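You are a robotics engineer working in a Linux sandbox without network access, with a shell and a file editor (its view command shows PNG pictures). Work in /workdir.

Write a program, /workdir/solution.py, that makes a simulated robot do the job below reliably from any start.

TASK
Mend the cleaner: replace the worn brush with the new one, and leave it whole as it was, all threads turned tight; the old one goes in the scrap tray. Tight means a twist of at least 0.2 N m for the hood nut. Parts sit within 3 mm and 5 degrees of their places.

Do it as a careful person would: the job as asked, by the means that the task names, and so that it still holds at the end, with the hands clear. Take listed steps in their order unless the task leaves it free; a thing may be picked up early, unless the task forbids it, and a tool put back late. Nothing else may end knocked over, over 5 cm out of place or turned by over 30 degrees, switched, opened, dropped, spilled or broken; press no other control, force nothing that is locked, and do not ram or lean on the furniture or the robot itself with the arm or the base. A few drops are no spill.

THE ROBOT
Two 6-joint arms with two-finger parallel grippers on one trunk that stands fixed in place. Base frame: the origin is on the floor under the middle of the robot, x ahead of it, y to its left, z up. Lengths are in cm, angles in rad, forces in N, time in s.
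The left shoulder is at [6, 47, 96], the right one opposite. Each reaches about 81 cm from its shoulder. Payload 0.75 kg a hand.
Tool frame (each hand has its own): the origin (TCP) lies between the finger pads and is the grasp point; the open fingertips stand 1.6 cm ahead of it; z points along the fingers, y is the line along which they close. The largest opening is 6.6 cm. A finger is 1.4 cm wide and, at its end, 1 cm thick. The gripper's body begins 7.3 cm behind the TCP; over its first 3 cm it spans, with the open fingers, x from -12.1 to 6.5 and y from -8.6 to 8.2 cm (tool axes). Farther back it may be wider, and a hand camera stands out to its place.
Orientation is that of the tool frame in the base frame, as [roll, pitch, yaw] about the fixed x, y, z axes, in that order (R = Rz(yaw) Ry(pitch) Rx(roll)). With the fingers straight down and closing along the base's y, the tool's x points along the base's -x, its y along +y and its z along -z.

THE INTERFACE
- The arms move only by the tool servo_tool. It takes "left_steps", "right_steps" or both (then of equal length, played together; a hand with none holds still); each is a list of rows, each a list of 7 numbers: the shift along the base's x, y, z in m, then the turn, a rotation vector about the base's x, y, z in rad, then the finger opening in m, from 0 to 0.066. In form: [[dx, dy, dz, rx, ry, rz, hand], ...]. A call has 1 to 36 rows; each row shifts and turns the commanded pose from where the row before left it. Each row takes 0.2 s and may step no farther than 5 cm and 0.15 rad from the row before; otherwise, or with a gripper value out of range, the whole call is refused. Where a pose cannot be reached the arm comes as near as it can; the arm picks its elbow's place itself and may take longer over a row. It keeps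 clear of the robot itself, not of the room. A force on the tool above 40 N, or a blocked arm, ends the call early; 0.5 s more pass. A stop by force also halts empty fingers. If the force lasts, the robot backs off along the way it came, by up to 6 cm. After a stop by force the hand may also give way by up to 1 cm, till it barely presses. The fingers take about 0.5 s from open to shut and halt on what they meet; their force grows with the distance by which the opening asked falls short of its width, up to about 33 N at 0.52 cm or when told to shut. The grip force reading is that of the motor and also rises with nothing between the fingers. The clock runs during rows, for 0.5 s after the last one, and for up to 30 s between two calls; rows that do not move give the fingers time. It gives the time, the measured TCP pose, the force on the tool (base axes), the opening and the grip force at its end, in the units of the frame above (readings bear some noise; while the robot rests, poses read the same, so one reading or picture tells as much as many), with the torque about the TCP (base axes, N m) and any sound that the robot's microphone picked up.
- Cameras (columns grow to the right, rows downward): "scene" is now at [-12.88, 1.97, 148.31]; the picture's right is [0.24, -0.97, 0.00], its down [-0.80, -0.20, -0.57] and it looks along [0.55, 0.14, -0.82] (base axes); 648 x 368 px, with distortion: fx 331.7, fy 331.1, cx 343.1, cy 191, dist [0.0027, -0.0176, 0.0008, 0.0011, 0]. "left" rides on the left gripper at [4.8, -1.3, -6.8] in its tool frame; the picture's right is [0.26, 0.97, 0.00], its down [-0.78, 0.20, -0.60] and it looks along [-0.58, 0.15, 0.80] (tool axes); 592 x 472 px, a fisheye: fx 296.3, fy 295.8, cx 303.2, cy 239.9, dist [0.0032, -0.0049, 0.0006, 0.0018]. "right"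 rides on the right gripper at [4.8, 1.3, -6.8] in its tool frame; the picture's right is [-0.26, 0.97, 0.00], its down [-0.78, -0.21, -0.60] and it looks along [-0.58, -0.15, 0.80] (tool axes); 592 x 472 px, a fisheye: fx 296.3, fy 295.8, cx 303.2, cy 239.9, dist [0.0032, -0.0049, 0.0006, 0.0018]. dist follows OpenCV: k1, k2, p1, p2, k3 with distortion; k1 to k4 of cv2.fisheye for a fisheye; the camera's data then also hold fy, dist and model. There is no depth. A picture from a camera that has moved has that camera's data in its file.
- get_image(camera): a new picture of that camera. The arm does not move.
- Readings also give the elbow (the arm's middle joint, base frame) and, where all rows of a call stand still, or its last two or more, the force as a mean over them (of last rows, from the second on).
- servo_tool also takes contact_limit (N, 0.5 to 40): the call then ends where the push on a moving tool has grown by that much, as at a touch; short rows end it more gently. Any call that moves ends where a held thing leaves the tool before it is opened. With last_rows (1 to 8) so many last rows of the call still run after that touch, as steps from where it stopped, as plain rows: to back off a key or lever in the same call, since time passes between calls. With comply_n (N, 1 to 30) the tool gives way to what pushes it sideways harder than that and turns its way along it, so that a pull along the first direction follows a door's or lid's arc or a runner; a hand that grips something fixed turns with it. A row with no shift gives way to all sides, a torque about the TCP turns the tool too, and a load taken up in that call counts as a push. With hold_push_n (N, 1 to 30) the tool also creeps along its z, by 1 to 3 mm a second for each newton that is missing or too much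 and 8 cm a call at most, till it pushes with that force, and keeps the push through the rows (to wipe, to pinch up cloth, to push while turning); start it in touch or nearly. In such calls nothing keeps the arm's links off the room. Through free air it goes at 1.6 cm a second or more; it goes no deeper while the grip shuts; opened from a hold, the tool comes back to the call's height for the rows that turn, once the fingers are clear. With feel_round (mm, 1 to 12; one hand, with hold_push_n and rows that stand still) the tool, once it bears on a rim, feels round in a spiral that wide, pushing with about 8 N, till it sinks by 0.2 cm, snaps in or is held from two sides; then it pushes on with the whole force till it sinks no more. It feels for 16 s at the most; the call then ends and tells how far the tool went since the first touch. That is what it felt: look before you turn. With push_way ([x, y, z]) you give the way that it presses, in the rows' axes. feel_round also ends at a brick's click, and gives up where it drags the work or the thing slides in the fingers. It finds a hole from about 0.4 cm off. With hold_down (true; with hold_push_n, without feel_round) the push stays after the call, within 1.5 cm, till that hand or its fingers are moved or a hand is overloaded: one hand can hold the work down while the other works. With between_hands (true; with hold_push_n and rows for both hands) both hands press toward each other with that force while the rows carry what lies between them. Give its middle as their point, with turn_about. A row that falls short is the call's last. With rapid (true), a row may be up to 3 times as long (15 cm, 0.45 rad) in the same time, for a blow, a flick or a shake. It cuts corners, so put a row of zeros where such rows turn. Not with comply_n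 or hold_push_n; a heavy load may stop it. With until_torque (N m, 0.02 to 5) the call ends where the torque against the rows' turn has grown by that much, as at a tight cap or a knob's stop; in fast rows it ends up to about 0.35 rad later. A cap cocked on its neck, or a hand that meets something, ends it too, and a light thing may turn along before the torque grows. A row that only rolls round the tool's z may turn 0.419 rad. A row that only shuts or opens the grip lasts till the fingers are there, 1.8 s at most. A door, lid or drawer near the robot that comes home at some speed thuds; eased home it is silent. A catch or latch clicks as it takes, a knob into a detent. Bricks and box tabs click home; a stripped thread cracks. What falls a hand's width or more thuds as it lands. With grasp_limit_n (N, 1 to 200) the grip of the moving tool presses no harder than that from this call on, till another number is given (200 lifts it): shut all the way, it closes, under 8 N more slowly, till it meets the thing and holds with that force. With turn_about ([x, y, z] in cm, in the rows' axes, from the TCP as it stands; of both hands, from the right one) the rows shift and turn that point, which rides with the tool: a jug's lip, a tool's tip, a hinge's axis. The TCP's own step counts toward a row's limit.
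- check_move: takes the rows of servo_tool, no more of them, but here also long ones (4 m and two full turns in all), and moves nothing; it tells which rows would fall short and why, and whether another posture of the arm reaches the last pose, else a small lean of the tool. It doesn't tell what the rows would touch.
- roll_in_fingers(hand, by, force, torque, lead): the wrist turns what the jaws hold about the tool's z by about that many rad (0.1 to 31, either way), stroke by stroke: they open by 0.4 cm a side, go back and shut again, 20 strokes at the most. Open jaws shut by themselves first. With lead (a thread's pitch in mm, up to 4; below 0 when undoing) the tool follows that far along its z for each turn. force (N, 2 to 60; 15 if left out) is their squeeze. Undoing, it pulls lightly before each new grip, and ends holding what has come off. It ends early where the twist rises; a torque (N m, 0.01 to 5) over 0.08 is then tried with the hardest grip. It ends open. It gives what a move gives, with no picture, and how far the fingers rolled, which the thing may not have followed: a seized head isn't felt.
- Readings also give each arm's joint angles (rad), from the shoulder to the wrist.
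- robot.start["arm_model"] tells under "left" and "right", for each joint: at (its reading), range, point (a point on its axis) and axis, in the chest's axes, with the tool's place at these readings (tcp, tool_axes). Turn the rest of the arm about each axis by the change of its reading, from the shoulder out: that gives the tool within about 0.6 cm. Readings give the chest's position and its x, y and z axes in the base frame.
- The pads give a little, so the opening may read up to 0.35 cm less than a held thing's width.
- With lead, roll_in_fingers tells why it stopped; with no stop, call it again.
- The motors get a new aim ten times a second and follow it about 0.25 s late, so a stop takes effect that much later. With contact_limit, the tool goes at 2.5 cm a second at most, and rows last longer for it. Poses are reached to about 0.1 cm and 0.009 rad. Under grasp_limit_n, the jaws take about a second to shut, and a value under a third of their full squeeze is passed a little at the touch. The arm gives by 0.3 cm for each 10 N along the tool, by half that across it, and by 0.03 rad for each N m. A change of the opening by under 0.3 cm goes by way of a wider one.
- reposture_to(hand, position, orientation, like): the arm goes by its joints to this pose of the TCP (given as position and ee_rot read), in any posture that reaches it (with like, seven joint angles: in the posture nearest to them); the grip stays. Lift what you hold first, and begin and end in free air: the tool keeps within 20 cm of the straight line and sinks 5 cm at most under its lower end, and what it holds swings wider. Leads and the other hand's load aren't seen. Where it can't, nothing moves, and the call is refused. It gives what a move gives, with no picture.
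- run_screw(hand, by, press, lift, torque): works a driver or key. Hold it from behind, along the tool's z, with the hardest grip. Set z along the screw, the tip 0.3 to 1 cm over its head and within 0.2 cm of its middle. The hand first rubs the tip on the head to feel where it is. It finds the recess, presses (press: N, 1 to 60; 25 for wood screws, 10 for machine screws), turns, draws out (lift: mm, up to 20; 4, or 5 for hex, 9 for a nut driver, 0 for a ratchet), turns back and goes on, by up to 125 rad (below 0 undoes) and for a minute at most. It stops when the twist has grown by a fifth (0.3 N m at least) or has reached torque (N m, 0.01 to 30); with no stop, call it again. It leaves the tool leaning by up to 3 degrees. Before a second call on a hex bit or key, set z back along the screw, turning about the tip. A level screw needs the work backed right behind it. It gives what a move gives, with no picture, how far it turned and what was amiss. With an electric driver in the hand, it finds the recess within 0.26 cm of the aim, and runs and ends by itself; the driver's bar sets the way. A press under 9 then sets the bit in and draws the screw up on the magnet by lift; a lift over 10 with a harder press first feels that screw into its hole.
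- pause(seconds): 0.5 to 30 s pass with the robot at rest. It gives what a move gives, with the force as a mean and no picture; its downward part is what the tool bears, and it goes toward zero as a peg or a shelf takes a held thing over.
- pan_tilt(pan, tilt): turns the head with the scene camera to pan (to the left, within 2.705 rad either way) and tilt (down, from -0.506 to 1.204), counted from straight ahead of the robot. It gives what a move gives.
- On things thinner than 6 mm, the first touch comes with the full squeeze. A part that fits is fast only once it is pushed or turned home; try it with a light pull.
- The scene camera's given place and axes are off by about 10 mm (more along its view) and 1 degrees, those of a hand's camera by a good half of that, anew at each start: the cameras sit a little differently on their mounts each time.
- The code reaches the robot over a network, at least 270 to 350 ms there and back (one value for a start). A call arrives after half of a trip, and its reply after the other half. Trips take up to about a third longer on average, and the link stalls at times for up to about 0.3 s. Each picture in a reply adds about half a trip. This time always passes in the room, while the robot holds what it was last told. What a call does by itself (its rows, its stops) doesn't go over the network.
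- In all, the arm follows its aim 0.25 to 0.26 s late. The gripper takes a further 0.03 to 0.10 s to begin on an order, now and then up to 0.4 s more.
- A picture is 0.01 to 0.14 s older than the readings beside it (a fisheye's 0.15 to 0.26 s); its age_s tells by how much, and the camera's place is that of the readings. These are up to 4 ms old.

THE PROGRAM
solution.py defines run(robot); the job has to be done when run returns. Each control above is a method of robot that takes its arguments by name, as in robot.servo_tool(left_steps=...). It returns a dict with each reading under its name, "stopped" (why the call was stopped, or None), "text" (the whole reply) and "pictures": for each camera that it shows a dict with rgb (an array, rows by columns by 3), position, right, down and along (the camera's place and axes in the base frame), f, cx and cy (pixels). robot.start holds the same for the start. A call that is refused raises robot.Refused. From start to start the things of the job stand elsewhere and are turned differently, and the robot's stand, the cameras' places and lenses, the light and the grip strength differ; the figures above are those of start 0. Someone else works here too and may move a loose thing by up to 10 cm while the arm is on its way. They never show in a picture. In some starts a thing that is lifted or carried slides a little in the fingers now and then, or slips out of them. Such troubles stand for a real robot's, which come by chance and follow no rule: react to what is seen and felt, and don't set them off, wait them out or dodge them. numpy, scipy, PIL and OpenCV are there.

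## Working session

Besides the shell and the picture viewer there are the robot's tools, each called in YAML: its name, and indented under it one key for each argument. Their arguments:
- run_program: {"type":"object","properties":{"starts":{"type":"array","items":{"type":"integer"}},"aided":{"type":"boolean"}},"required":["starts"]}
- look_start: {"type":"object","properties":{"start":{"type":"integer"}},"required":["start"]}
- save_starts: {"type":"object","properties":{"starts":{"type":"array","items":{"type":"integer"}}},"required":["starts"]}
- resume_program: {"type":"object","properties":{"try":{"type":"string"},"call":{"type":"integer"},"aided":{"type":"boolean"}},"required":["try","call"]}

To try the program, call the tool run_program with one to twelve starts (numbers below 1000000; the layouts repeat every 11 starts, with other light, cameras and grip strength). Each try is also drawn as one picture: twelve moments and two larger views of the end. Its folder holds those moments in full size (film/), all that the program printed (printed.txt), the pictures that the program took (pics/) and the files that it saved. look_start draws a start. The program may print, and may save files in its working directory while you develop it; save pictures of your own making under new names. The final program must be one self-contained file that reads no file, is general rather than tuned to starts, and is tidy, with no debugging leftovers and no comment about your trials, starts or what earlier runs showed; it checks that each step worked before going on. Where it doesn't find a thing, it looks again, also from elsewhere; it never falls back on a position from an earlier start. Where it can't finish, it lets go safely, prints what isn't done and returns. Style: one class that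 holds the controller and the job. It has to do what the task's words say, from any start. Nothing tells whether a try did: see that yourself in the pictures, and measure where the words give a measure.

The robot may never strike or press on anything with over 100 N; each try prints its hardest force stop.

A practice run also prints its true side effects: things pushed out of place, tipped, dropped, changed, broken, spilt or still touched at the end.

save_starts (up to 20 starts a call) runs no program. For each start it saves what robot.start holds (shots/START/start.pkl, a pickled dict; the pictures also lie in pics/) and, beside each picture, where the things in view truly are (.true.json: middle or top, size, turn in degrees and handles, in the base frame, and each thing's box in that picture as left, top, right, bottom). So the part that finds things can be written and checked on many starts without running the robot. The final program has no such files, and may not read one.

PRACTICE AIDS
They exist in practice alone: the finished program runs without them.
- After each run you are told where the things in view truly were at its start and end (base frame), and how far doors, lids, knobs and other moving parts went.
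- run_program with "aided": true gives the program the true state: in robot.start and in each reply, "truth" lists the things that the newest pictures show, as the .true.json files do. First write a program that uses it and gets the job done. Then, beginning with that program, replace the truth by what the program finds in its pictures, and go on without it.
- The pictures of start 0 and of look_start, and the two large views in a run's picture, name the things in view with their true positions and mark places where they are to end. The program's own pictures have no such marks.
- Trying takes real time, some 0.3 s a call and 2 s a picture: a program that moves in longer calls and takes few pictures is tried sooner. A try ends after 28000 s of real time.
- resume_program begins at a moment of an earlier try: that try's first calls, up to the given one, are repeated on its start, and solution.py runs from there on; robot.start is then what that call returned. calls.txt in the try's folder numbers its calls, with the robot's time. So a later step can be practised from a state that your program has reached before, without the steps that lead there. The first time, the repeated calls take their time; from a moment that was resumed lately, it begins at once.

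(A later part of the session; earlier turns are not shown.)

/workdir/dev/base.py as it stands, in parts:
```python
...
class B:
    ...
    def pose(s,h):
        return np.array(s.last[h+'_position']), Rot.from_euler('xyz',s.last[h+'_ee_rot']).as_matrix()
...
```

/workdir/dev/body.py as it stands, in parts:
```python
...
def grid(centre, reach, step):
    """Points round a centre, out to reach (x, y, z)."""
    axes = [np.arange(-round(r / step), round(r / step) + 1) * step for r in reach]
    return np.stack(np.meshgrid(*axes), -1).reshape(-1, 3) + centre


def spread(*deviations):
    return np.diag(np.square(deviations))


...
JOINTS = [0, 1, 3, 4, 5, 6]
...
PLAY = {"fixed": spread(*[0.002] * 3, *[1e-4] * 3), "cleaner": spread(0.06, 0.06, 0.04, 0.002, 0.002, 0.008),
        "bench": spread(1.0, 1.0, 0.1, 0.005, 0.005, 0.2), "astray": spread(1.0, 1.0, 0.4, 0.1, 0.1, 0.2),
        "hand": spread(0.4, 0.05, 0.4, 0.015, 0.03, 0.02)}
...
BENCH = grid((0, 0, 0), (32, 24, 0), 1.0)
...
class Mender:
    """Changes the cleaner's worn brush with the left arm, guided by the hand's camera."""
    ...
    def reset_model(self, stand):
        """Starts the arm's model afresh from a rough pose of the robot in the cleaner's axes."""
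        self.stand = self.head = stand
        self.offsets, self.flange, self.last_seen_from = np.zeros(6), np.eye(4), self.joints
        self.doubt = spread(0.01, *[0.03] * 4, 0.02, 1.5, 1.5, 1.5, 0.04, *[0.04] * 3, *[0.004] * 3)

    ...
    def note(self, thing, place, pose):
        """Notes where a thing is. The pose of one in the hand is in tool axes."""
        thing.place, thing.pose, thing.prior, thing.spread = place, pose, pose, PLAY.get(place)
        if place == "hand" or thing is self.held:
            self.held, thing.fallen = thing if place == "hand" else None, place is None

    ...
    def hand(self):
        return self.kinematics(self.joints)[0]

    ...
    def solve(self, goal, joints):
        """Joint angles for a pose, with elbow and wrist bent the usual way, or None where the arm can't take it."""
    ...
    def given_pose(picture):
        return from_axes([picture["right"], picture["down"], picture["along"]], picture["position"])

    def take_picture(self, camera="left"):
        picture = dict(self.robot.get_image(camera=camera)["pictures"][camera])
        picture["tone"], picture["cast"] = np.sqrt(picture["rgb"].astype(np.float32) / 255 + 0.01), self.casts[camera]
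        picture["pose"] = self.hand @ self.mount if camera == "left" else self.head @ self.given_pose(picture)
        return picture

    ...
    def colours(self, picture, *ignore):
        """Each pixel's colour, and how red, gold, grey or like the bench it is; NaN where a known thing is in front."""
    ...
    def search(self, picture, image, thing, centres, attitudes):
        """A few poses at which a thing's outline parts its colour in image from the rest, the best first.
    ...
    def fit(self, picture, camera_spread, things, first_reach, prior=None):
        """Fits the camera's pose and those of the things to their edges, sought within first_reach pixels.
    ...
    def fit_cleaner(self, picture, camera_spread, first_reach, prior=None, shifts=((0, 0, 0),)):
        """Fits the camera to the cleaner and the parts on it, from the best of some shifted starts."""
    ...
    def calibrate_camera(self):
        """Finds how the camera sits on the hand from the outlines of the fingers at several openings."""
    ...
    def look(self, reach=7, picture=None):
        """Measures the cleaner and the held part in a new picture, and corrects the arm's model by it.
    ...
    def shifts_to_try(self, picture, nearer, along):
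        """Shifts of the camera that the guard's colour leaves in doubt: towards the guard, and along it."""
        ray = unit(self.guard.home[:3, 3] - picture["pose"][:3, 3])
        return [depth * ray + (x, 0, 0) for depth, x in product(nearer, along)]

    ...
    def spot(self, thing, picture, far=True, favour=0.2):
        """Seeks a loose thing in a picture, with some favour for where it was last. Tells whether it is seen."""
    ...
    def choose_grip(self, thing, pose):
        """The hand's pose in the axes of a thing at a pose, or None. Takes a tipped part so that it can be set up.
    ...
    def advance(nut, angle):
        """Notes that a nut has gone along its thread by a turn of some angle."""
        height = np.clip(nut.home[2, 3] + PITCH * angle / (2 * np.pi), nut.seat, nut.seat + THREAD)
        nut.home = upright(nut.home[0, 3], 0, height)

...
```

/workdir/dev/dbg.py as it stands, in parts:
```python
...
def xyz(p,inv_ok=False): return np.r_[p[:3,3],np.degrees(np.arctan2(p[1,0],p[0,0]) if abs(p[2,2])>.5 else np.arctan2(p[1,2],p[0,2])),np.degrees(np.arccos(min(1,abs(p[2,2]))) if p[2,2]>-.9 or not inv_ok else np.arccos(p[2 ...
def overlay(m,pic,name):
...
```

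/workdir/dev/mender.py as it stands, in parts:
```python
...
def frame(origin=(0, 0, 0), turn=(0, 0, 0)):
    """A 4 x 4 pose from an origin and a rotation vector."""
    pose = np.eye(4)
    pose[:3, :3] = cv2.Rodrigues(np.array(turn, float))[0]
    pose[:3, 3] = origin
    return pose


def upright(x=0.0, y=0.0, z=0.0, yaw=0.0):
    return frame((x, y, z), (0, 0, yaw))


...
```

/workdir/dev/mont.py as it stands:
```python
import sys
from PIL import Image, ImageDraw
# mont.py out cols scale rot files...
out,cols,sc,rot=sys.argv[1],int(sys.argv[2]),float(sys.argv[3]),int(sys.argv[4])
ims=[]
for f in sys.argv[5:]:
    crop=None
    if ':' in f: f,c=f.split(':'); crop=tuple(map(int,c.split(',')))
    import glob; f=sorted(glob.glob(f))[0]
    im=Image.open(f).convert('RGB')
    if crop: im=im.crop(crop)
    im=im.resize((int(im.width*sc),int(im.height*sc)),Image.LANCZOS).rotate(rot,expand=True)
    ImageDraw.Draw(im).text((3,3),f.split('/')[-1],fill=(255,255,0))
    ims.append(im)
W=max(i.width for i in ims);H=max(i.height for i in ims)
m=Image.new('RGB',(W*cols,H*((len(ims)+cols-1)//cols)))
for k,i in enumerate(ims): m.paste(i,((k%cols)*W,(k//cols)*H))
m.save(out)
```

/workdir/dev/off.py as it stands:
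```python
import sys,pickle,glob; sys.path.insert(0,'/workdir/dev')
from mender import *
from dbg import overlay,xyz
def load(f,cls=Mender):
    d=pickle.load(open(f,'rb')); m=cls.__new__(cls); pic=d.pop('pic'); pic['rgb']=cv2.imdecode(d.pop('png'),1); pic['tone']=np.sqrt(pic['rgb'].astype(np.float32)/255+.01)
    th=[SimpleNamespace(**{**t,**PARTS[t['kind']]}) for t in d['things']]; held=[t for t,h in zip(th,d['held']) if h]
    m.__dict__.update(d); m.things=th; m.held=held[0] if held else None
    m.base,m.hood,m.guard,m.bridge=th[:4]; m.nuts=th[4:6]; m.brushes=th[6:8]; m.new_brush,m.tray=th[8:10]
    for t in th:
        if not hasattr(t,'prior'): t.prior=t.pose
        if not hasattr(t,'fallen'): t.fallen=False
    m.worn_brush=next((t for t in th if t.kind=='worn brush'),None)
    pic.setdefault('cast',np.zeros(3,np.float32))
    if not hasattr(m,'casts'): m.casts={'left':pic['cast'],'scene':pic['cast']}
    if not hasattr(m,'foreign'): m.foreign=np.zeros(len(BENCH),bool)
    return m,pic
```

```bash
cd /workdir; python - <<'EOF'
import glob,re,numpy as np,collections
rows=[]
for f in sorted(glob.glob('runs/*/log.txt')):
    if int(f[5:8])<28: continue
    st=int(f.split('start')[1].split('/')[0]); ctx=None
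    L=[l for l in open(f).read().split('\n') if 'TRUE' not in l]
    for i,l in enumerate(L):
        m=re.search(r'> (start_thread|fit_on) (.*)',l)
        if m: ctx=m[2]
        if '> align' in l:
            ind=len(l.split('] ',1)[1])-len(l.split('] ',1)[1].lstrip()); j=i+1; looks=[]
            while j<len(L) and '] ' in L[j] and len(L[j].split('] ',1)[1])-len(L[j].split('] ',1)[1].lstrip())>ind:
                m=re.search(r'look m=(\S+).* at \[(.*?)\]',L[j])
                if m: looks.append(np.r_[np.array(m[2].split(),float),float(m[1])])
                j+=1
            conv='look' in L[j-1]
            pull=next((x for x in L[j:j+6] if ' pull ' in x),'')
            push=re.search(r'err \[(.*?)\]',L[j]) if j<len(L) else None
            rows.append((ctx,len(looks),conv,'True' in pull,f[5:-8],l[1:5],looks,push and push[1],st%11))
for k in('nut','brush','bridge','hood','guard'):
    R=[r for r in rows if r[0]==k]; print(k,len(R),sorted(collections.Counter((r[1] if r[2] else 99) for r in R).items()))
print()
for r in rows:
    if r[0]=='nut' and (r[3] or not r[2]):
        print(r[4],r[5],'lay',r[8],'conv',r[2],'lifted',r[3],'push',r[7]); print('    ',' | '.join('%.2f %.2f %.2f t%.1f m%.2f'%(abs(v[0])-5.6,v[1],v[2]-12.5,v[4],v[5]) for v in r[6]))
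EOF
```

```text
nut 102 [(2, 20), (3, 19), (4, 15), (5, 13), (6, 12), (7, 3), (8, 6), (99, 14)]
brush 57 [(1, 1), (2, 15), (3, 21), (4, 6), (5, 5), (6, 6), (7, 1), (8, 1), (99, 1)]
bridge 57 [(2, 10), (3, 12), (4, 9), (5, 8), (6, 7), (7, 3), (8, 1), (99, 7)]
hood 153 [(1, 10), (2, 72), (3, 20), (4, 15), (5, 12), (6, 7), (7, 2), (8, 4), (99, 11)]
guard 63 [(1, 2), (2, 15), (3, 8), (4, 6), (5, 6), (6, 6), (7, 2), (8, 7), (99, 11)]

028_start129  450 lay 8 conv False lifted False push  0.1  -0.04  0.91
     -0.08 0.22 1.82 t2.2 m0.84 | 0.03 0.06 0.30 t1.0 m0.93 | -0.04 0.02 -0.46 t0.8 m0.93 | 0.20 -0.15 0.23 t1.8 m0.84 | 0.09 -0.01 -0.12 t1.1 m0.93 | 0.14 0.05 0.13 t1.2 m0.90 | 0.25 0.09 -0.20 t0.6 m0.87 | 0.14 -0.24 0.17 t1.7 m0.80
029_start110  532 lay 0 conv False lifted False push 0.03 0.05 0.73
     0.13 -0.16 2.30 t1.3 m0.90 | -0.22 0.15 -0.39 t1.5 m0.93 | -0.21 0.03 -0.26 t0.9 m0.92 | -0.17 0.02 -0.21 t0.6 m0.93 | -0.17 -0.03 0.00 t0.5 m0.92 | -0.06 -0.07 0.12 t0.4 m0.94 | -0.24 -0.02 -0.07 t0.3 m0.94 | -0.08 -0.01 0.03 t0.1 m0.92
029_start124  426 lay 3 conv False lifted False push -0.13 -0.12  0.81
     0.11 -0.05 1.78 t2.4 m0.90 | 0.13 -0.47 0.61 t2.5 m0.92 | 0.08 -0.27 0.50 t1.9 m0.89 | 0.14 -0.21 0.32 t1.3 m0.88 | 0.11 -0.22 0.31 t1.0 m0.90 | 0.12 -0.17 0.34 t0.8 m0.86 | 0.07 -0.16 0.34 t0.8 m0.84 | 0.07 -0.14 0.31 t0.8 m0.83
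041_start165  399 lay 0 conv True lifted True push -0.   -0.29  0.89
     -0.02 0.04 2.08 t1.5 m0.92 | 0.14 -0.20 -0.02 t0.5 m0.90 | 0.15 -0.04 -0.27 t0.3 m0.90 | 0.09 -0.18 -0.01 t0.6 m0.92 | 0.04 -0.06 -0.14 t0.3 m0.89 | 0.04 -0.02 0.01 t0.2 m0.89
041_start169  412 lay 4 conv False lifted False push 0.2  0.05 0.73
     0.22 -0.08 2.34 t2.0 m0.72 | -0.15 -0.08 0.14 t0.9 m0.76 | 0.08 -0.14 0.49 t0.7 m0.84 | -0.05 -0.02 -0.62 t0.9 m0.92 | -0.08 0.21 -0.12 t0.7 m0.91 | -0.09 -0.32 1.02 t1.7 m0.87 | -0.15 -0.13 0.00 t0.7 m0.87 | 0.18 0.04 -0.33 t0.3 m0.92
041_start172  419 lay 7 conv True lifted True push  0.05 -0.23  0.92
     0.03 -0.00 2.28 t3.2 m0.89 | -0.03 -0.07 -0.01 t1.8 m0.88 | -0.07 0.02 -0.12 t1.6 m0.89 | -0.02 0.09 -0.40 t1.3 m0.88 | -0.03 -0.07 0.08 t1.7 m0.90 | 0.11 0.15 -0.11 t1.0 m0.84 | -0.06 0.01 0.38 t1.4 m0.92 | 0.06 -0.01 0.13 t1.6 m0.90
041_start172  553 lay 7 conv False lifted False push  0.05 -0.03  0.78
     0.00 0.09 2.11 t8.6 m0.86 | 0.18 -0.01 -0.14 t7.7 m0.93 | -0.14 -0.11 0.34 t7.7 m0.94 | 0.09 -0.14 0.63 t7.7 m0.93 | -0.13 0.19 -0.67 t7.1 m0.93 | 0.09 -0.02 -0.65 t6.8 m0.95 | 0.19 0.05 0.13 t6.3 m0.92 | -0.03 -0.05 -0.40 t6.2 m0.93
041_start173  536 lay 8 conv False lifted False push  0.09 -0.01  0.84
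     -0.17 -0.07 1.34 t4.5 m0.94 | 0.06 -0.07 0.42 t3.6 m0.95 | 0.05 0.08 -0.42 t4.6 m0.95 | 0.10 0.02 0.08 t4.5 m0.94 | 0.10 -0.16 0.34 t4.1 m0.93 | 0.04 -0.07 -0.11 t2.1 m0.94 | -0.11 0.03 -0.20 t0.1 m0.93 | 0.05 -0.05 0.55 t0.8 m0.95
041_start174  526 lay 9 conv False lifted False push -0.01  0.07  0.62
     -0.11 -0.09 2.26 t0.9 m0.90 | -0.06 -0.07 0.08 t0.8 m0.92 | -0.07 -0.05 0.07 t0.2 m0.95 | -0.03 -0.23 0.46 t0.4 m0.94 | 0.06 -0.16 0.04 t0.3 m0.93 | -0.06 -0.17 0.01 t0.4 m0.94 | -0.03 -0.09 -0.26 t0.4 m0.94 | 0.01 0.11 -0.54 t0.5 m0.94
043_start179  429 lay 3 conv True lifted True push -0.07 -0.18  0.8 
     -0.02 -0.09 2.23 t2.0 m0.78 | 0.03 -0.12 0.19 t0.9 m0.88 | 0.08 -0.10 0.15 t0.8 m0.89 | 0.06 -0.03 0.09 t0.5 m0.91
043_start179  562 lay 3 conv True lifted True push 0.   0.17 0.03
     -0.08 -0.05 1.86 t0.2 m0.94 | -0.18 -0.10 -0.28 t0.3 m0.89 | -0.13 -0.08 -0.17 t0.4 m0.91 | 0.09 0.09 -0.18 t1.1 m0.89 | -0.08 -0.06 -0.23 t0.2 m0.91 | 0.00 0.00 -0.10 t1.4 m0.93
043_start179  579 lay 3 conv True lifted True push 0.08 0.   0.18
     -0.07 -0.04 2.34 t0.8 m0.95 | 0.03 -0.02 0.01 t0.3 m0.90
043_start179  589 lay 3 conv True lifted True push -0.01  0.03  0.07
     -0.03 0.10 1.75 t0.3 m0.92 | 0.04 0.02 -0.06 t0.2 m0.90
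043_start179  598 lay 3 conv True lifted True push 0.06 0.1  0.01
     -0.05 0.01 2.39 t0.5 m0.94 | 0.08 0.01 -0.04 t0.2 m0.90 | -0.05 0.12 0.04 t0.3 m0.90 | -0.01 0.03 0.01 t0.1 m0.90
046_start125  467 lay 4 conv False lifted False push  0.05 -0.01  0.75
     -0.16 0.06 1.38 t1.1 m0.93 | 0.01 0.03 -0.50 t0.5 m0.89 | 0.00 0.04 -0.57 t0.7 m0.83 | -0.01 0.06 0.71 t1.1 m0.82 | -0.05 -0.10 0.49 t1.0 m0.86 | 0.03 0.17 -0.40 t0.3 m0.72 | 0.18 -0.09 0.12 t0.6 m0.89 | -0.04 0.12 -0.38 t0.3 m0.90
046_start132  399 lay 0 conv False lifted False push -0.    0.02  0.82
     0.08 -0.26 2.29 t1.6 m0.91 | 0.01 0.12 0.07 t0.2 m0.89 | -0.05 0.07 0.07 t0.3 m0.89 | -0.15 0.03 -0.06 t0.5 m0.92 | -0.19 -0.13 0.20 t0.7 m0.93 | -0.09 -0.09 0.14 t0.2 m0.94 | 0.04 0.06 -0.16 t0.1 m0.87 | 0.03 -0.06 0.12 t0.5 m0.88
046_start139  421 lay 7 conv False lifted False push  0.07 -0.01  0.72
     -0.02 0.01 1.75 t2.8 m0.87 | -0.08 0.04 0.07 t1.9 m0.88 | -0.07 -0.05 0.37 t2.1 m0.87 | -0.08 -0.03 -0.18 t1.8 m0.89 | 0.10 0.05 -0.18 t1.6 m0.94 | 0.09 0.02 0.13 t2.0 m0.96 | 0.07 -0.10 0.06 t1.7 m0.93 | -0.09 -0.20 0.66 t2.3 m0.84
057_start122  416 lay 1 conv False lifted False push -0.08  0.05  0.83
     0.01 0.05 2.23 t1.6 m0.87 | 0.10 -0.02 -0.28 t0.5 m0.93 | 0.10 -0.03 -0.03 t0.6 m0.90 | 0.07 -0.08 0.33 t0.5 m0.89 | 0.08 0.00 0.29 t0.4 m0.88 | 0.06 0.07 0.19 t0.4 m0.86 | -0.03 0.04 -0.39 t0.2 m0.87 | 0.04 -0.19 0.79 t0.7 m0.78
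057_start129  446 lay 8 conv False lifted False push -0.05 -0.06  0.77
     0.13 -0.19 2.16 t2.7 m0.75 | -0.18 -0.14 0.22 t1.2 m0.96 | -0.20 -0.12 0.70 t1.1 m0.91 | -0.10 -0.10 -0.17 t0.7 m0.85 | -0.05 -0.08 -0.16 t1.0 m0.88 | -0.13 -0.09 -0.02 t0.9 m0.85 | -0.05 -0.17 0.47 t1.1 m0.86 | -0.02 -0.13 0.37 t0.7 m0.84
057_start171  405 lay 6 conv False lifted False push  0.06 -0.01  0.8 
     0.12 0.10 2.11 t1.9 m0.89 | 0.04 -0.10 0.02 t0.4 m0.90 | 0.13 -0.17 0.11 t0.9 m0.88 | 0.12 -0.11 0.11 t0.8 m0.88 | 0.09 -0.10 0.12 t0.9 m0.92 | 0.08 0.10 -0.01 t0.7 m0.94 | -0.07 -0.20 0.19 t0.6 m0.94 | 0.01 0.11 -0.04 t0.4 m0.89
057_start310  433 lay 2 conv True lifted True push -0.1  -0.26  0.99
     -0.11 0.03 1.51 t1.9 m0.93 | -0.11 0.06 -0.62 t0.7 m0.89 | 0.07 -0.05 0.02 t1.5 m0.84 | -0.01 -0.00 0.23 t1.3 m0.83
058_start139  555 lay 7 conv False lifted False push  0.06 -0.03  0.7 
     -0.01 0.18 2.16 t8.7 m0.86 | -0.02 -0.28 -0.05 t7.8 m0.91 | 0.00 -0.09 -0.05 t7.7 m0.93 | 0.07 0.03 -0.58 t7.3 m0.91 | 0.09 -0.05 0.37 t7.5 m0.92 | 0.06 0.05 -0.59 t6.6 m0.92 | 0.17 -0.00 0.55 t6.5 m0.93 | 0.05 -0.01 0.40 t6.1 m0.92
```

```bash
cd /workdir; python - <<'EOF'
import glob,re,numpy as np
F=[]
for f in sorted(glob.glob('runs/*/log.txt')):
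    if int(f[5:8])<24: continue
    L=[l for l in open(f).read().split('\n') if 'TRUE' not in l and '!!' not in l]
    for i,(a,b) in enumerate(zip(L,L[1:])):
        if ' push ' in a and ' roll -2.5' in b:
            e=np.array(re.search(r'err \[(.*?)\]',a)[1].split(),float)
            pull=next((l for l in L[i:i+4] if ' pull ' in l),'')
            F.append((np.hypot(*e[:2]),*e,'True' in pull))
F=np.array(F); ok=F[F[:,4]==0]; print(len(ok),'took; aside',np.quantile(ok[:,0],[.5,.75,.9,.95,.98,1]).round(2),'mean err',ok[:,1:4].mean(0).round(2),'sd',ok[:,1:4].std(0).round(2))
print(F[F[:,4]>0].round(2)); print(ok[np.argsort(-ok[:,0])[:14]].round(2))
EOF
cd runs/061_start326; awk '$1<215' calls.txt | awk '{printf "%s %s %s; ", $1,$2,substr($4,1,3)}'; ls pics/*.png | xargs -n1 basename | head -42 | tr '\n' ' '
```

```text
139 took; aside [0.08 0.11 0.14 0.18 0.21 0.24] mean err [ 0.03 -0.01  0.74] sd [0.07 0.06 0.1 ]
[[ 0.04  0.02 -0.04  0.83  1.  ]
 [ 0.24  0.16 -0.18  0.87  1.  ]
 [ 0.22 -0.   -0.22  0.89  1.  ]
 [ 0.29 -0.   -0.29  0.89  1.  ]
 [ 0.24  0.05 -0.23  0.92  1.  ]
 [ 0.19 -0.07 -0.18  0.8   1.  ]
 [ 0.17  0.    0.17  0.03  1.  ]
 [ 0.08  0.08  0.    0.18  1.  ]
 [ 0.03 -0.01  0.03  0.07  1.  ]
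 [ 0.12  0.06  0.1   0.01  1.  ]
 [ 0.28 -0.1  -0.26  0.99  1.  ]]
[[ 0.24 -0.18 -0.16  0.89  0.  ]
 [ 0.23 -0.05 -0.22  0.72  0.  ]
 [ 0.21  0.21 -0.    0.77  0.  ]
 [ 0.21  0.2   0.05  0.73  0.  ]
 [ 0.2   0.2  -0.02  0.83  0.  ]
 [ 0.2   0.1  -0.17  0.9   0.  ]
 [ 0.19  0.08 -0.17  0.82  0.  ]
 [ 0.18 -0.13 -0.12  0.81  0.  ]
 [ 0.17  0.1   0.14  0.72  0.  ]
 [ 0.17  0.16  0.05  0.72  0.  ]
 [ 0.16  0.09 -0.13  0.79  0.  ]
 [ 0.15  0.03 -0.15  0.81  0.  ]
 [ 0.15  0.13  0.07  0.73  0.  ]
 [ 0.14  0.12 -0.08  0.86  0.  ]]
1 2.0 rep; 2 3.9 rep; 3 5.1 ser; 4 5.5 get; 5 6.9 ser; 6 7.2 get; 7 8.7 ser; 8 9.0 get; 9 10.6 ser; 10 11.0 get; 11 11.6 get; 12 27.2 ser; 13 27.5 get; 14 35.8 ser; 15 36.2 get; 16 42.9 ser; 17 43.2 get; 18 49.1 ser; 19 49.5 get; 20 54.2 ser; 21 54.5 get; 22 61.4 get; 23 64.6 ser; 24 65.0 get; 25 69.7 ser; 26 70.0 get; 27 74.6 ser; 28 75.0 get; 29 77.8 ser; 30 83.9 ser; 31 86.2 ser; 32 86.5 get; 33 89.4 ser; 34 90.7 ser; 35 94.3 ser; 36 95.6 ser; 37 96.8 ser; 38 99.5 ser; 39 104.8 ser; 40 105.1 get; 41 108.2 ser; 42 109.4 ser; 43 113.1 ser; 44 114.3 ser; 45 115.6 ser; 46 118.0 ser; 47 123.4 ser; 48 123.8 get; 49 126.8 ser; 50 129.1 ser; 51 130.3 ser; 52 134.0 ser; 53 135.2 ser; 54 136.5 ser; 55 138.9 ser; 56 144.2 ser; 57 144.5 get; 58 147.5 ser; 59 148.8 ser; 60 152.4 ser; 61 153.7 ser; 62 154.7 ser; 63 157.2 ser; 64 162.4 ser; 65 162.8 get; 66 165.9 ser; 67 167.2 ser; 68 170.8 ser; 69 172.1 ser; 70 173.3 ser; 71 175.8 ser; 72 181.1 ser; 73 181.4 get; 74 184.5 ser; 75 185.8 ser; 76 189.4 ser; 77 190.7 ser; 78 191.9 ser; 79 194.4 ser; 80 199.7 ser; 81 200.0 get; 82 203.2 ser; 83 205.7 ser; 84 206.9 ser; 85 210.6 ser; 86 212.5 ser; 87 213.7 ser; 88 214.9 ser; 89 216.2 ser; 90 218.6 ser; 91 223.9 ser; 92 224.2 get; 93 227.4 ser; 94 229.7 ser; 95 231.9 ser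; 96 233.2 ser; 97 236.8 ser; 98 238.7 ser; 99 241.2 ser; 100 241.6 get; 101 242.5 get; 102 247.1 ser; 103 250.1 ser; 104 250.5 get; 105 254.4 ser; 106 255.7 ser; 107 256.7 ser; 108 260.8 ser; 109 261.1 get; 110 268.3 ser; 111 268.7 get; 112 271.9 ser; 113 274.2 ser; 114 280.1 ser; 115 281.1 ser; 116 282.4 ser; 117 283.6 ser; 118 286.4 ser; 119 287.6 ser; 120 289.9 ser; 121 290.2 get; 122 293.5 ser; 123 295.7 ser; 124 297.0 ser; 125 300.6 ser; 126 301.9 ser; 127 303.1 ser; 128 305.6 ser; 129 310.9 ser; 130 311.2 get; 131 314.2 ser; 132 315.4 ser; 133 319.1 ser; 134 320.3 ser; 135 321.6 ser; 136 324.0 ser; 137 329.3 ser; 138 331.7 ser; 139 332.0 get; 140 335.3 ser; 141 337.6 ser; 142 339.9 ser; 143 341.1 ser; 144 344.8 ser; 145 346.0 ser; 146 347.4 ser; 147 349.9 ser; 148 355.1 ser; 149 355.5 get; 150 358.6 ser; 151 360.8 ser; 152 363.1 ser; 153 365.4 ser; 154 366.6 ser; 155 370.5 ser; 156 371.7 ser; 157 372.9 ser; 158 375.4 ser; 159 380.7 ser; 160 381.1 get; 161 384.2 ser; 162 385.5 ser; 163 389.1 ser; 164 390.4 ser; 165 391.6 ser; 166 394.1 ser; 167 399.4 ser; 168 399.7 get; 169 402.7 ser; 170 405.0 ser; 171 407.3 ser; 172 408.5 ser; 173 412.2 ser; 174 413.6 ser; 175 414.9 ser; 176 417.4 ser; 177 422.9 ser; 178 423.2 get; 179 426.3 ser; 180 427.5 ser; 181 431.2 ser; 182 433.0 ser; 183 434.2 ser; 184 435.5 ser; 185 436.7 ser; 186 439.3 ser; 187 444.6 ser; 188 444.9 get; 189 448.1 ser; 190 450.3 ser; 191 452.6 ser; 192 454.9 ser; 193 456.1 ser; 194 460.0 ser; 195 461.8 ser; 196 464.3 ser; 197 464.6 get; 198 465.4 get; 199 470.7 ser; 200 473.8 ser; 201 474.1 get; 202 478.2 ser; 203 479.4 ser; 204 480.7 ser; 205 484.8 ser; 206 485.1 get; 207 486.8 ser; 208 490.6 ser; 209 492.8 ser; 210 493.1 get; 211 495.9 ser; 212 498.2 ser; 213 500.4 ser; 214 503.1 ser; 000_left.png 000_right.png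 000_scene.png 005_left.png 007_left.png 009_left.png 012_left.png 013_scene.png 016_left.png 019_left.png 022_left.png 025_left.png 027_scene.png 028_left.png 031_scene.png 033_left.png 036_left.png 042_left.png 053_left.png 063_left.png 074_left.png 084_left.png 094_left.png 104_left.png 117_left.png 126_left.png 127_scene.png 130_left.png 136_left.png 138_left.png 150_left.png 160_left.png 170_left.png 181_left.png 194_left.png 202_left.png 213_left.png 224_left.png 234_left.png 235_scene.png 238_left.png 243_left.png xargs: basename: terminated by signal 13
```

save_starts:
  starts: [329]

```text
shots/329: start.pkl, pics/000_scene.true.json, pics/000_right.true.json, pics/000_left.true.json
```

```bash
cd /workdir/dev; cat > t_nut.py <<'EOF'
import os,re,sys; os.environ['OMP_NUM_THREADS']='1'
from off import *
np.set_printoptions(precision=2,suppress=True,linewidth=200)
out=[]
for lf in sorted(glob.glob('/workdir/runs/05[78]*/log.txt')+glob.glob('/workdir/runs/04[16]*/log.txt'))[int(sys.argv[1])::2]:
    L=[l for l in open(lf).read().split('\n') if 'TRUE' not in l]; d=os.path.dirname(lf); ctx=None; v=[]
    for i,l in enumerate(L):
        g=re.search(r'> (\w+)',l)
        if g and g[1] not in('turn_tight',): ctx=g[1]
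        if ctx in('unscrew','tighten') and ' look m=' in l and 'held' not in l:
            n=int(l[1:5]); m,pic=load(f'{d}/ov/{n:04d}.pkl'); m.look(picture=pic)
            nut=min((t for t in m.nuts if t.place=='cleaner'),key=lambda t:abs(t.home[0,3]-m.hand[0,3]))
            r=m.fit(pic,PLAY['fixed'],[nut],3)[1]; v.append(r); out.append((r,d[-12:],n))
    print(d[-12:],len(v),np.quantile(v,[0,.1,.5]) if v else '',flush=True)
print(sorted(out)[:8])
EOF
cat > t_nut2.py <<'EOF'
import os,json,sys,time; os.environ['OMP_NUM_THREADS']='1'
from off import *
np.set_printoptions(precision=2,suppress=True,linewidth=200)
D='/workdir/runs/061_start329/pics/'
def pic(n):
    p=json.load(open(D+n+'.json')); p['rgb']=cv2.imread(D+n+'.png')[...,::-1].copy(); return p
class R:
    start=pickle.load(open('/workdir/shots/329/start.pkl','rb')); Refused=KeyError; queue=[]
    def get_image(s,camera): return {'pictures':{camera:pic(s.queue.pop(0))}}
class M(Mender):
    def set_fingers(s,o,f=0): s.opening=o; s.reading=dict(s.reading,left_finger_gap=o)
def state(n):
    r=R(); m=M(r); r.queue=sorted(f[-12:-4] for f in glob.glob(D+'0*_left.png'))[1:5]; given=m.mount; m.calibrate_camera(); m.set_fingers(4.1)
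    m.reset_model(inv(upright(55.5,15.2,74,np.pi/4)))
    q=m.solve(m.stand@m.given_pose(pic(n))@inv(given),np.array([.5,.8,1.,0,1.5,2.5])); ja=list(m.reading['left_joint angles'])
    for j,v in zip(JOINTS,q): ja[j]=v
    m.reading=dict(m.reading,**{'left_joint angles':ja}); r.queue=[n]; p=m.take_picture()
    m.advance(m.nuts[1],np.inf); m.advance(m.nuts[1],-5); m.note(m.nuts[1],'cleaner',m.nuts[1].home)
    m.fit_cleaner(p,spread(2,2,2,.06,.06,.06),14,shifts=sorted(grid(0,(2,2,2),2),key=norm)); 
    m.stand=p['pose']@inv(m.mount)@inv(m.hand)@m.stand
    return m,p
if __name__=='__main__':
  for n in('632_left','644_left','558_left'):
    m,p=state(n); nut=m.nuts[n!='558_left']; print(n,'cleaner',p['match'],'nut',m.fit(p,PLAY['fixed'],[nut],3)[1])
    nut.fallen=True; t=time.time(); r=m.spot(nut,p); print(r,nut.place,nut.match,xyz(nut.pose,True),'%.1fs'%(time.time()-t)); overlay(m,p,f'/tmp/{n}.jpg')
    if r: g=m.choose_grip(nut,nut.pose); print('grip',None if g is None else xyz(nut.pose@g))
EOF
(timeout 500 python t_nut.py 0 > /tmp/r0.txt 2>&1 &  timeout 500 python t_nut2.py; wait); cat /tmp/r0.txt
```

```text
041_start163 30 [0.78 0.82 0.88]
041_start165 30 [0.76 0.8  0.86]
041_start167 16 [0.73 0.74 0.78]
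041_start169 30 [0.71 0.77 0.83]
041_start171 30 [0.74 0.82 0.86]
041_start173 30 [0.84 0.85 0.89]
046_start110 30 [0.76 0.79 0.85]
046_start122 30 [0.7  0.77 0.82]
046_start125 30 [0.75 0.82 0.88]
046_start132 30 [0.79 0.81 0.86]
046_start140 16 [0.81 0.82 0.86]
046_start171 30 [0.79 0.82 0.86]
057_start110 30 [0.75 0.79 0.85]
057_start122 30 [0.58 0.74 0.81]
057_start125 30 [0.76 0.81 0.86]
057_start132 30 [0.75 0.81 0.87]
057_start140 30 [0.81 0.83 0.88]
057_start171 30 [0.79 0.81 0.88]
058_start114 30 [0.63 0.71 0.76]
[(np.float64(0.5761480848726308), '057_start122', 477), (np.float64(0.629229489788289), '058_start114', 414), (np.float64(0.6709095600184265), '058_start114', 87), (np.float64(0.688547951405059), '058_start114', 52), (np.float64(0.6973136862330905), '046_start122', 115), (np.float64(0.7068594970865634), '058_start114', 140), (np.float64(0.7137328526055439), '057_start122', 76), (np.float64(0.7140837937485641), '041_start169', 50)]
Traceback (most recent call last):
  File "/workdir/dev/t_nut2.py", line 24, in <module>
    m,p=state(n); nut=m.nuts[n!='558_left']; print(n,'cleaner',p['match'],'nut',m.fit(p,PLAY['fixed'],[nut],3)[1])
        ~~~~~^^^
  File "/workdir/dev/t_nut2.py", line 13, in state
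    r=R(); m=M(r); r.queue=sorted(f[-12:-4] for f in glob.glob(D+'0*_left.png'))[1:5]; given=m.mount; m.calibrate_camera(); m.set_fingers(4.1)
             ~^^^
  File "/workdir/dev/mender.py", line 387, in __init__
    model = robot.start["arm_model"]["left"]
            ~~~~~~~~~~~^^^^^^^^^^^^^
KeyError: 'arm_model'
```

```bash
cd /workdir/dev; python - <<'EOF'
import pickle
print(pickle.load(open('/workdir/shots/329/start.pkl','rb')).keys()); a=pickle.load(open('am.pkl','rb')); print(type(a),a.keys())
EOF
cat t_first.py | head -20
```

```text
dict_keys(['stopped', 'text', 't', 'left_position', 'left_ee_rot', 'left_force', 'left_moment', 'left_finger_gap', 'left_finger_force', 'left_joint angles', 'left_elbow', 'right_position', 'right_ee_rot', 'right_force', 'right_moment', 'right_finger_gap', 'right_finger_force', 'right_joint angles', 'right_elbow', 'chest position', 'chest axes', 'head pan, tilt', 'pictures'])
<class 'dict'> dict_keys(['at', 'range', 'point', 'axis', 'slides', 'tcp', 'tool_axes'])
import sys,re,os,time; os.environ['OMP_NUM_THREADS']='1'
from off import *
class M(Mender):
    def swing(s,g):
        if s.done: raise StopIteration
        s.done=1
    def take_picture(s,c='left'): return s.pic
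    def fit(s,*a,**k):
        r=super().fit(*a,**k); s.ms.append(round(float(r[1]),2)); return r
for run in sorted(glob.glob('/workdir/runs/02[45]_*')):
    m,pic=load(run+'/ov/0013.pkl',M); m.pic=pic; m.done=0; m.ms=[]; t=time.time()
    try: r=m.sight_cleaner_from_hand()
    except StopIteration: r=None
    print(run[-12:],r,m.ms,xyz(m.hand),'%.1fs'%(time.time()-t))
```

```bash
cd /workdir/dev; python - <<'EOF'
s=open('t_nut2.py').read()
s=s.replace("Refused=KeyError; queue=[]","Refused=KeyError; queue=[]; start['arm_model']={'left':pickle.load(open('/workdir/dev/am.pkl','rb'))}")
s=s.replace("r=R(); m=M(r);","r=R(); m=M(r); m.mount=inv(frame(r.start['left_position'],Rotation.from_euler('xyz',r.start['left_ee_rot']).as_rotvec()))@m.given_pose(r.start['pictures']['left']);")
open('t_nut2.py','w').write(s)
EOF
timeout 500 python t_nut2.py && python mont.py /tmp/m.png 3 1.5 0 /tmp/632_left.jpg:300,120,700,480 /tmp/644_left.jpg:300,120,700,480 /tmp/558_left.jpg:300,120,700,480
```

```text
632_left cleaner 0.4197171469926582 nut 0.30268166287129816
True astray 0.6966990796599094 [-23.69  20.06   1.33 120.37  88.04] 8.2s
grip [-24.08  20.72   2.29 -59.62  20.82]
644_left cleaner 0.34864912357894035 nut 0.17720450606810936
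False cleaner 0 [ 5.59 -0.08 11.76  0.    0.01] 7.9s
558_left cleaner 0.38370991606507265 nut 0.5330317896667058
True astray 0.8528272106346134 [-5.5   0.23 10.75  0.01  1.66] 1.0s
grip [  -5.44    0.29   12.85 -179.99    1.66]
```

View /tmp/m.png

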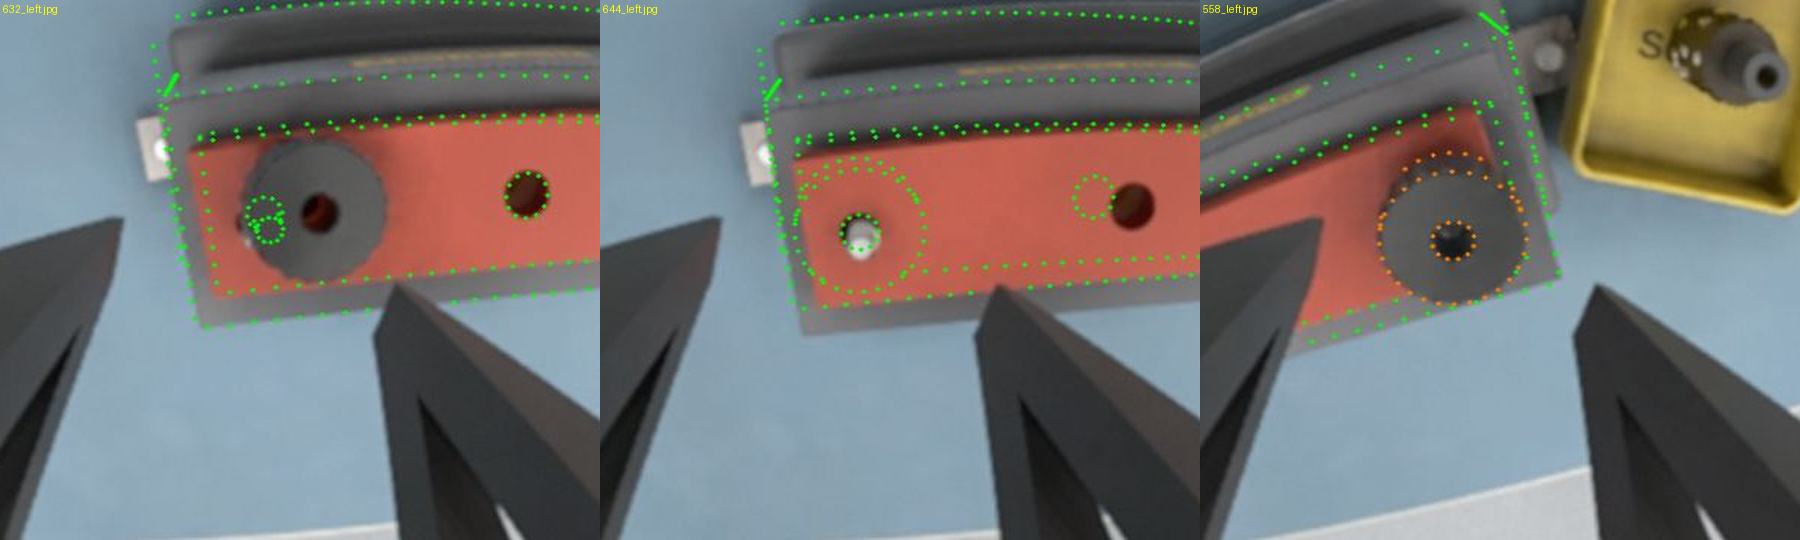

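```bash
cd /workdir/dev; python - <<'EOF'
s=open('t_nut2.py').read()
s=s.replace("""    m.fit_cleaner(p,spread(2,2,2,.06,.06,.06),14,shifts=sorted(grid(0,(2,2,2),2),key=norm)); 
""","""    centres = grid(m.guard.home[:3, 3], (4, 4, 0), 0.4)[:, None] + grid(0, (0, 0, 3), 0.5)
    poses = m.search(p, m.colours(p, *m.things)["red"], m.guard, centres.reshape(-1, 3), [upright(yaw=yaw) for yaw in np.linspace(-0.2, 0.2, 9)])
    p["pose"] = m.guard.home @ inv(poses[0]) @ p["pose"]
    m.fit_cleaner(p,spread(3,3,3,.06,.06,.06),14,shifts=m.shifts_to_try(p,(0,1,-1,2),(0,.6,-.6,1.2,-1.2)))
""")
open('t_nut2.py','w').write(s)
EOF
timeout 500 python t_nut2.py && python mont.py /tmp/m.png 3 1.5 0 /tmp/632_left.jpg:300,120,700,480 /tmp/644_left.jpg:300,120,700,480 /tmp/558_left.jpg:300,120,700,480
```

```text
632_left cleaner 0.6752816303391933 nut 0.1917572679057425
True astray 0.7075472153829442 [-19.07  18.53   1.22 103.01  82.98] 6.2s
grip [-19.    19.22   2.16 105.5   14.89]
644_left cleaner 0.6349487803298448 nut 0.11047245356447592
False cleaner 0 [ 5.57  0.01 11.77 -0.    0.  ] 5.6s
558_left cleaner 0.2519839026976047 nut 0.10357282180331254
True astray 0.6897361575348886 [-7.14 -0.33 12.3  -0.03  3.27] 5.4s
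grip [  -7.1    -0.3    14.4  -134.96    2.51]
```

View /tmp/m.png

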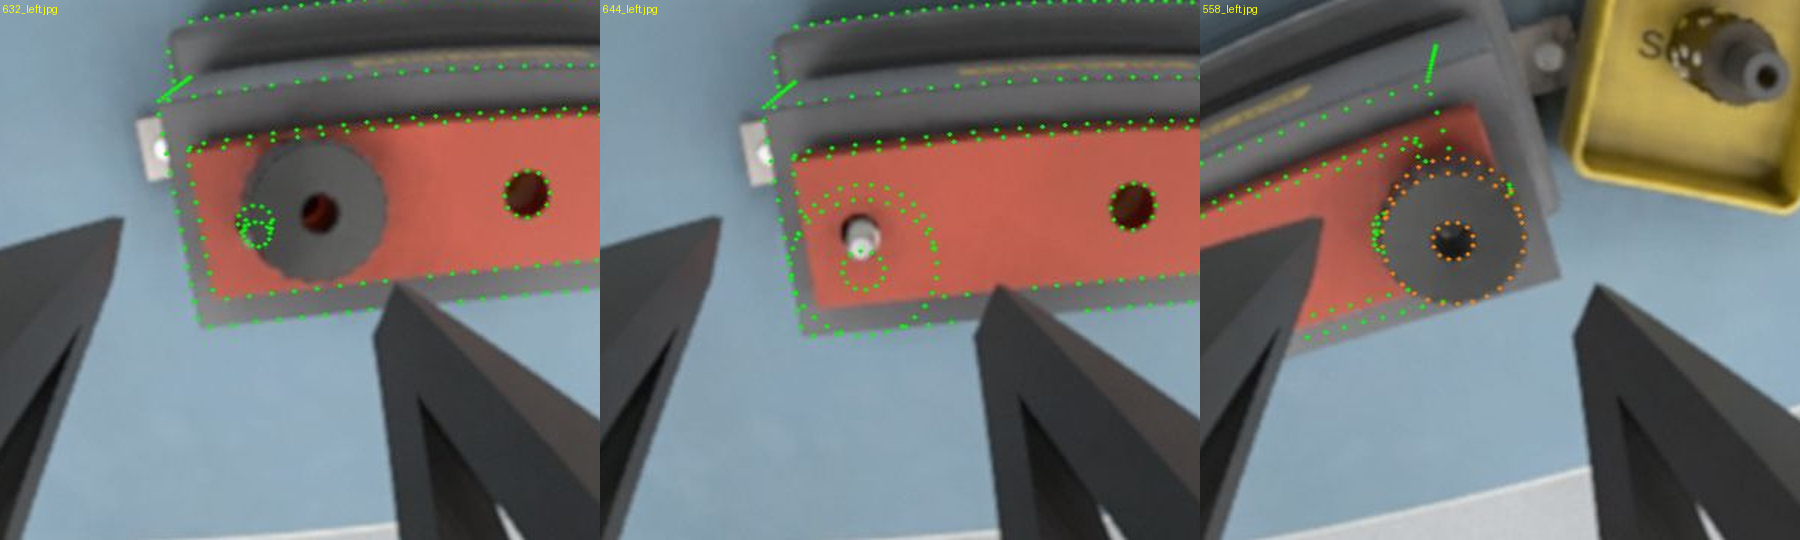

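```bash
cd /workdir/dev; cat > t_nut3.py <<'EOF'
from t_nut2 import *
import t_nut2
def try_at(s,thing,place,pose,pic):
    r=Mender.try_at(s,thing,place,pose,pic)
    if norm(pose[:2,3])<12: print('  try',place,xyz(pose,True),'->',xyz(thing.pose,True),'%.2f'%r, 'tilt dir',thing.pose[:2,2])
    return r
M.try_at=try_at
m,p=state('632_left'); nut=m.nuts[1]; m.foreign=BENCH[:,1]>17
for tilts in (nut.tilts,nut.tilts+[(0,.5),(0,-.5)]):
    nut.tilts=tilts; m.note(nut,'cleaner',nut.home); nut.fallen=True; t=time.time(); r=m.spot(nut,p); print(r,nut.place,nut.match,xyz(nut.pose,True),'%.1fs'%(time.time()-t))
    if r: g=m.choose_grip(nut,nut.pose); print('grip',None if g is None else xyz(nut.pose@g))
overlay(m,p,'/tmp/632_left.jpg')
EOF
python t_nut3.py; python mont.py /tmp/m.png 1 2 0 /tmp/632_left.jpg:300,120,700,480
```

```text
  try astray [ 5.6   0.   11.77  0.    0.  ] -> [ 5.45  0.   11.73 -0.35  8.33] 0.16 tilt dir [0.12 0.08]
  try astray [-4.65 -1.05 11.2   0.    0.  ] -> [-4.79 -0.75 11.08  0.01  4.73] 0.00 tilt dir [-0.03 -0.08]
  try astray [-5.7 -3.3 11.2  0.   0. ] -> [-5.52 -3.1  11.56 -0.34 10.83] 0.35 tilt dir [ 0.   -0.19]
  try astray [ 4.95 -0.6  11.2   0.    0.  ] -> [ 4.79 -0.63 11.08 -0.27  4.37] 0.22 tilt dir [-0.03 -0.07]
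  try astray [ -5.29  -1.37  12.46 -28.65  90.  ] -> [ -5.38  -1.12  12.22 -31.03  82.91] 0.44 tilt dir [ 0.85 -0.51]
  try astray [-5.76 -3.54 12.46 42.97 90.  ] -> [-5.44 -3.71 12.54 49.34 89.92] 0.37 tilt dir [0.65 0.76]
  try astray [  5.04  -1.49  12.46 -42.97  90.  ] -> [  4.97  -1.55  12.49 -43.14  87.91] 0.30 tilt dir [ 0.73 -0.68]
  try astray [-4.74 -4.5  12.46 94.06 90.  ] -> [-4.56 -4.49 12.8  89.79 81.03] 0.44 tilt dir [0.   0.99]
  try astray [  -4.78   -2.42   12.46 -137.03   90.  ] -> [  -5.15   -2.42   12.01 -146.8    87.4 ] 0.32 tilt dir [-0.84 -0.55]
  try astray [ -3.15  -1.05  12.46 180.    90.  ] -> [ -3.62  -0.89  12.01 173.74  89.61] 0.46 tilt dir [-0.99  0.11]
  try astray [ -6.   -3.3  12.6 180.  180. ] -> [ -5.96  -3.2   12.59 179.84 174.39] 0.28 tilt dir [0.01 0.1 ]
  try astray [  4.65  -0.3   12.6  180.   180.  ] -> [  4.45  -0.67  13.27 179.84 171.87] 0.00 tilt dir [0.04 0.13]
  try astray [ -5.55  -1.2   12.6  180.   180.  ] -> [  -5.48   -1.37   12.72 -179.99  175.5 ] 0.00 tilt dir [ 0.05 -0.06]
True astray 0.6585279662251826 [-17.99   2.85   1.35 -72.13  89.29] 5.9s
grip [-17.79   2.25   2.19 -72.13   3.35]
  try astray [ 5.6   0.   11.77  0.    0.  ] -> [ 5.45  0.   11.74 -0.35  8.35] 0.16 tilt dir [0.12 0.08]
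  try astray [-4.65 -1.05 11.2   0.    0.  ] -> [-4.84 -0.72 11.05  0.12  5.04] 0.00 tilt dir [-0.01 -0.09]
  try astray [-5.7 -3.3 11.2  0.   0. ] -> [-5.52 -3.1  11.56 -0.36 10.74] 0.35 tilt dir [ 0.   -0.19]
  try astray [ 4.95 -0.6  11.2   0.    0.  ] -> [ 4.78 -0.63 11.08 -0.28  4.09] 0.22 tilt dir [-0.02 -0.07]
  try astray [ -5.29  -1.37  12.46 -28.65  90.  ] -> [ -5.36  -1.11  12.24 -31.34  82.97] 0.44 tilt dir [ 0.85 -0.52]
  try astray [-5.76 -3.54 12.46 42.97 90.  ] -> [-5.51 -3.61 12.59 46.13 89.97] 0.24 tilt dir [0.69 0.72]
  try astray [  5.04  -1.49  12.46 -42.97  90.  ] -> [  4.97  -1.55  12.49 -42.84  88.05] 0.29 tilt dir [ 0.73 -0.68]
  try astray [-4.74 -4.5  12.46 94.06 90.  ] -> [-4.59 -4.49 12.75 90.09 80.96] 0.41 tilt dir [-0.    0.99]
  try astray [  -4.78   -2.42   12.46 -137.03   90.  ] -> [  -5.05   -2.45   12.12 -145.45   87.2 ] 0.32 tilt dir [-0.82 -0.57]
  try astray [ -3.15  -1.05  12.46 180.    90.  ] -> [ -3.61  -0.9   12.03 173.55  89.6 ] 0.49 tilt dir [-0.99  0.11]
  try astray [ -6.   -3.3  12.6 180.  180. ] -> [  -5.91   -3.12   12.63 -179.9   178.53] 0.28 tilt dir [-0.01  0.02]
  try astray [  4.65  -0.3   12.6  180.   180.  ] -> [  4.45  -0.67  13.27 179.82 171.82] 0.00 tilt dir [0.04 0.13]
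  try astray [ -5.55  -1.2   12.6  180.   180.  ] -> [  -5.41   -1.38   12.8  -179.96  174.56] 0.00 tilt dir [ 0.08 -0.05]
  try astray [ -5.57  -3.01  11.56 -42.97  28.65] -> [ -5.12  -2.99  11.88 -47.17  25.76] 0.34 tilt dir [ 0.26 -0.35]
  try astray [ -4.82  -1.06  11.56 -42.97  28.65] -> [ -4.68  -1.18  11.88 -41.43  30.61] 0.40 tilt dir [ 0.39 -0.32]
  try astray [ 4.06 -1.01 11.56 71.62 28.65] -> [ 4.46 -0.79 11.62 76.38  8.98] 0.67 tilt dir [-0.    0.16]
  try astray [-4.97 -2.74 11.56 57.3  28.65] -> [-4.92 -2.89 11.43 51.59 26.92] 0.40 tilt dir [-0.33 -0.31]
  try astray [ -3.82  -1.01  11.56 -28.65  28.65] -> [ -3.86  -1.14  11.64 -30.84  25.14] 0.00 tilt dir [-0.35  0.24]
  try astray [ 5.09 -0.19 11.56 71.62 28.65] -> [ 4.63 -0.24 11.93 77.81 28.06] 0.28 tilt dir [-0.03 -0.47]
True astray 0.6715445552669941 [ 4.46 -0.79 11.62 76.38  8.98] 11.8s
grip [   4.5    -0.46   13.7  -178.44    8.98]
```

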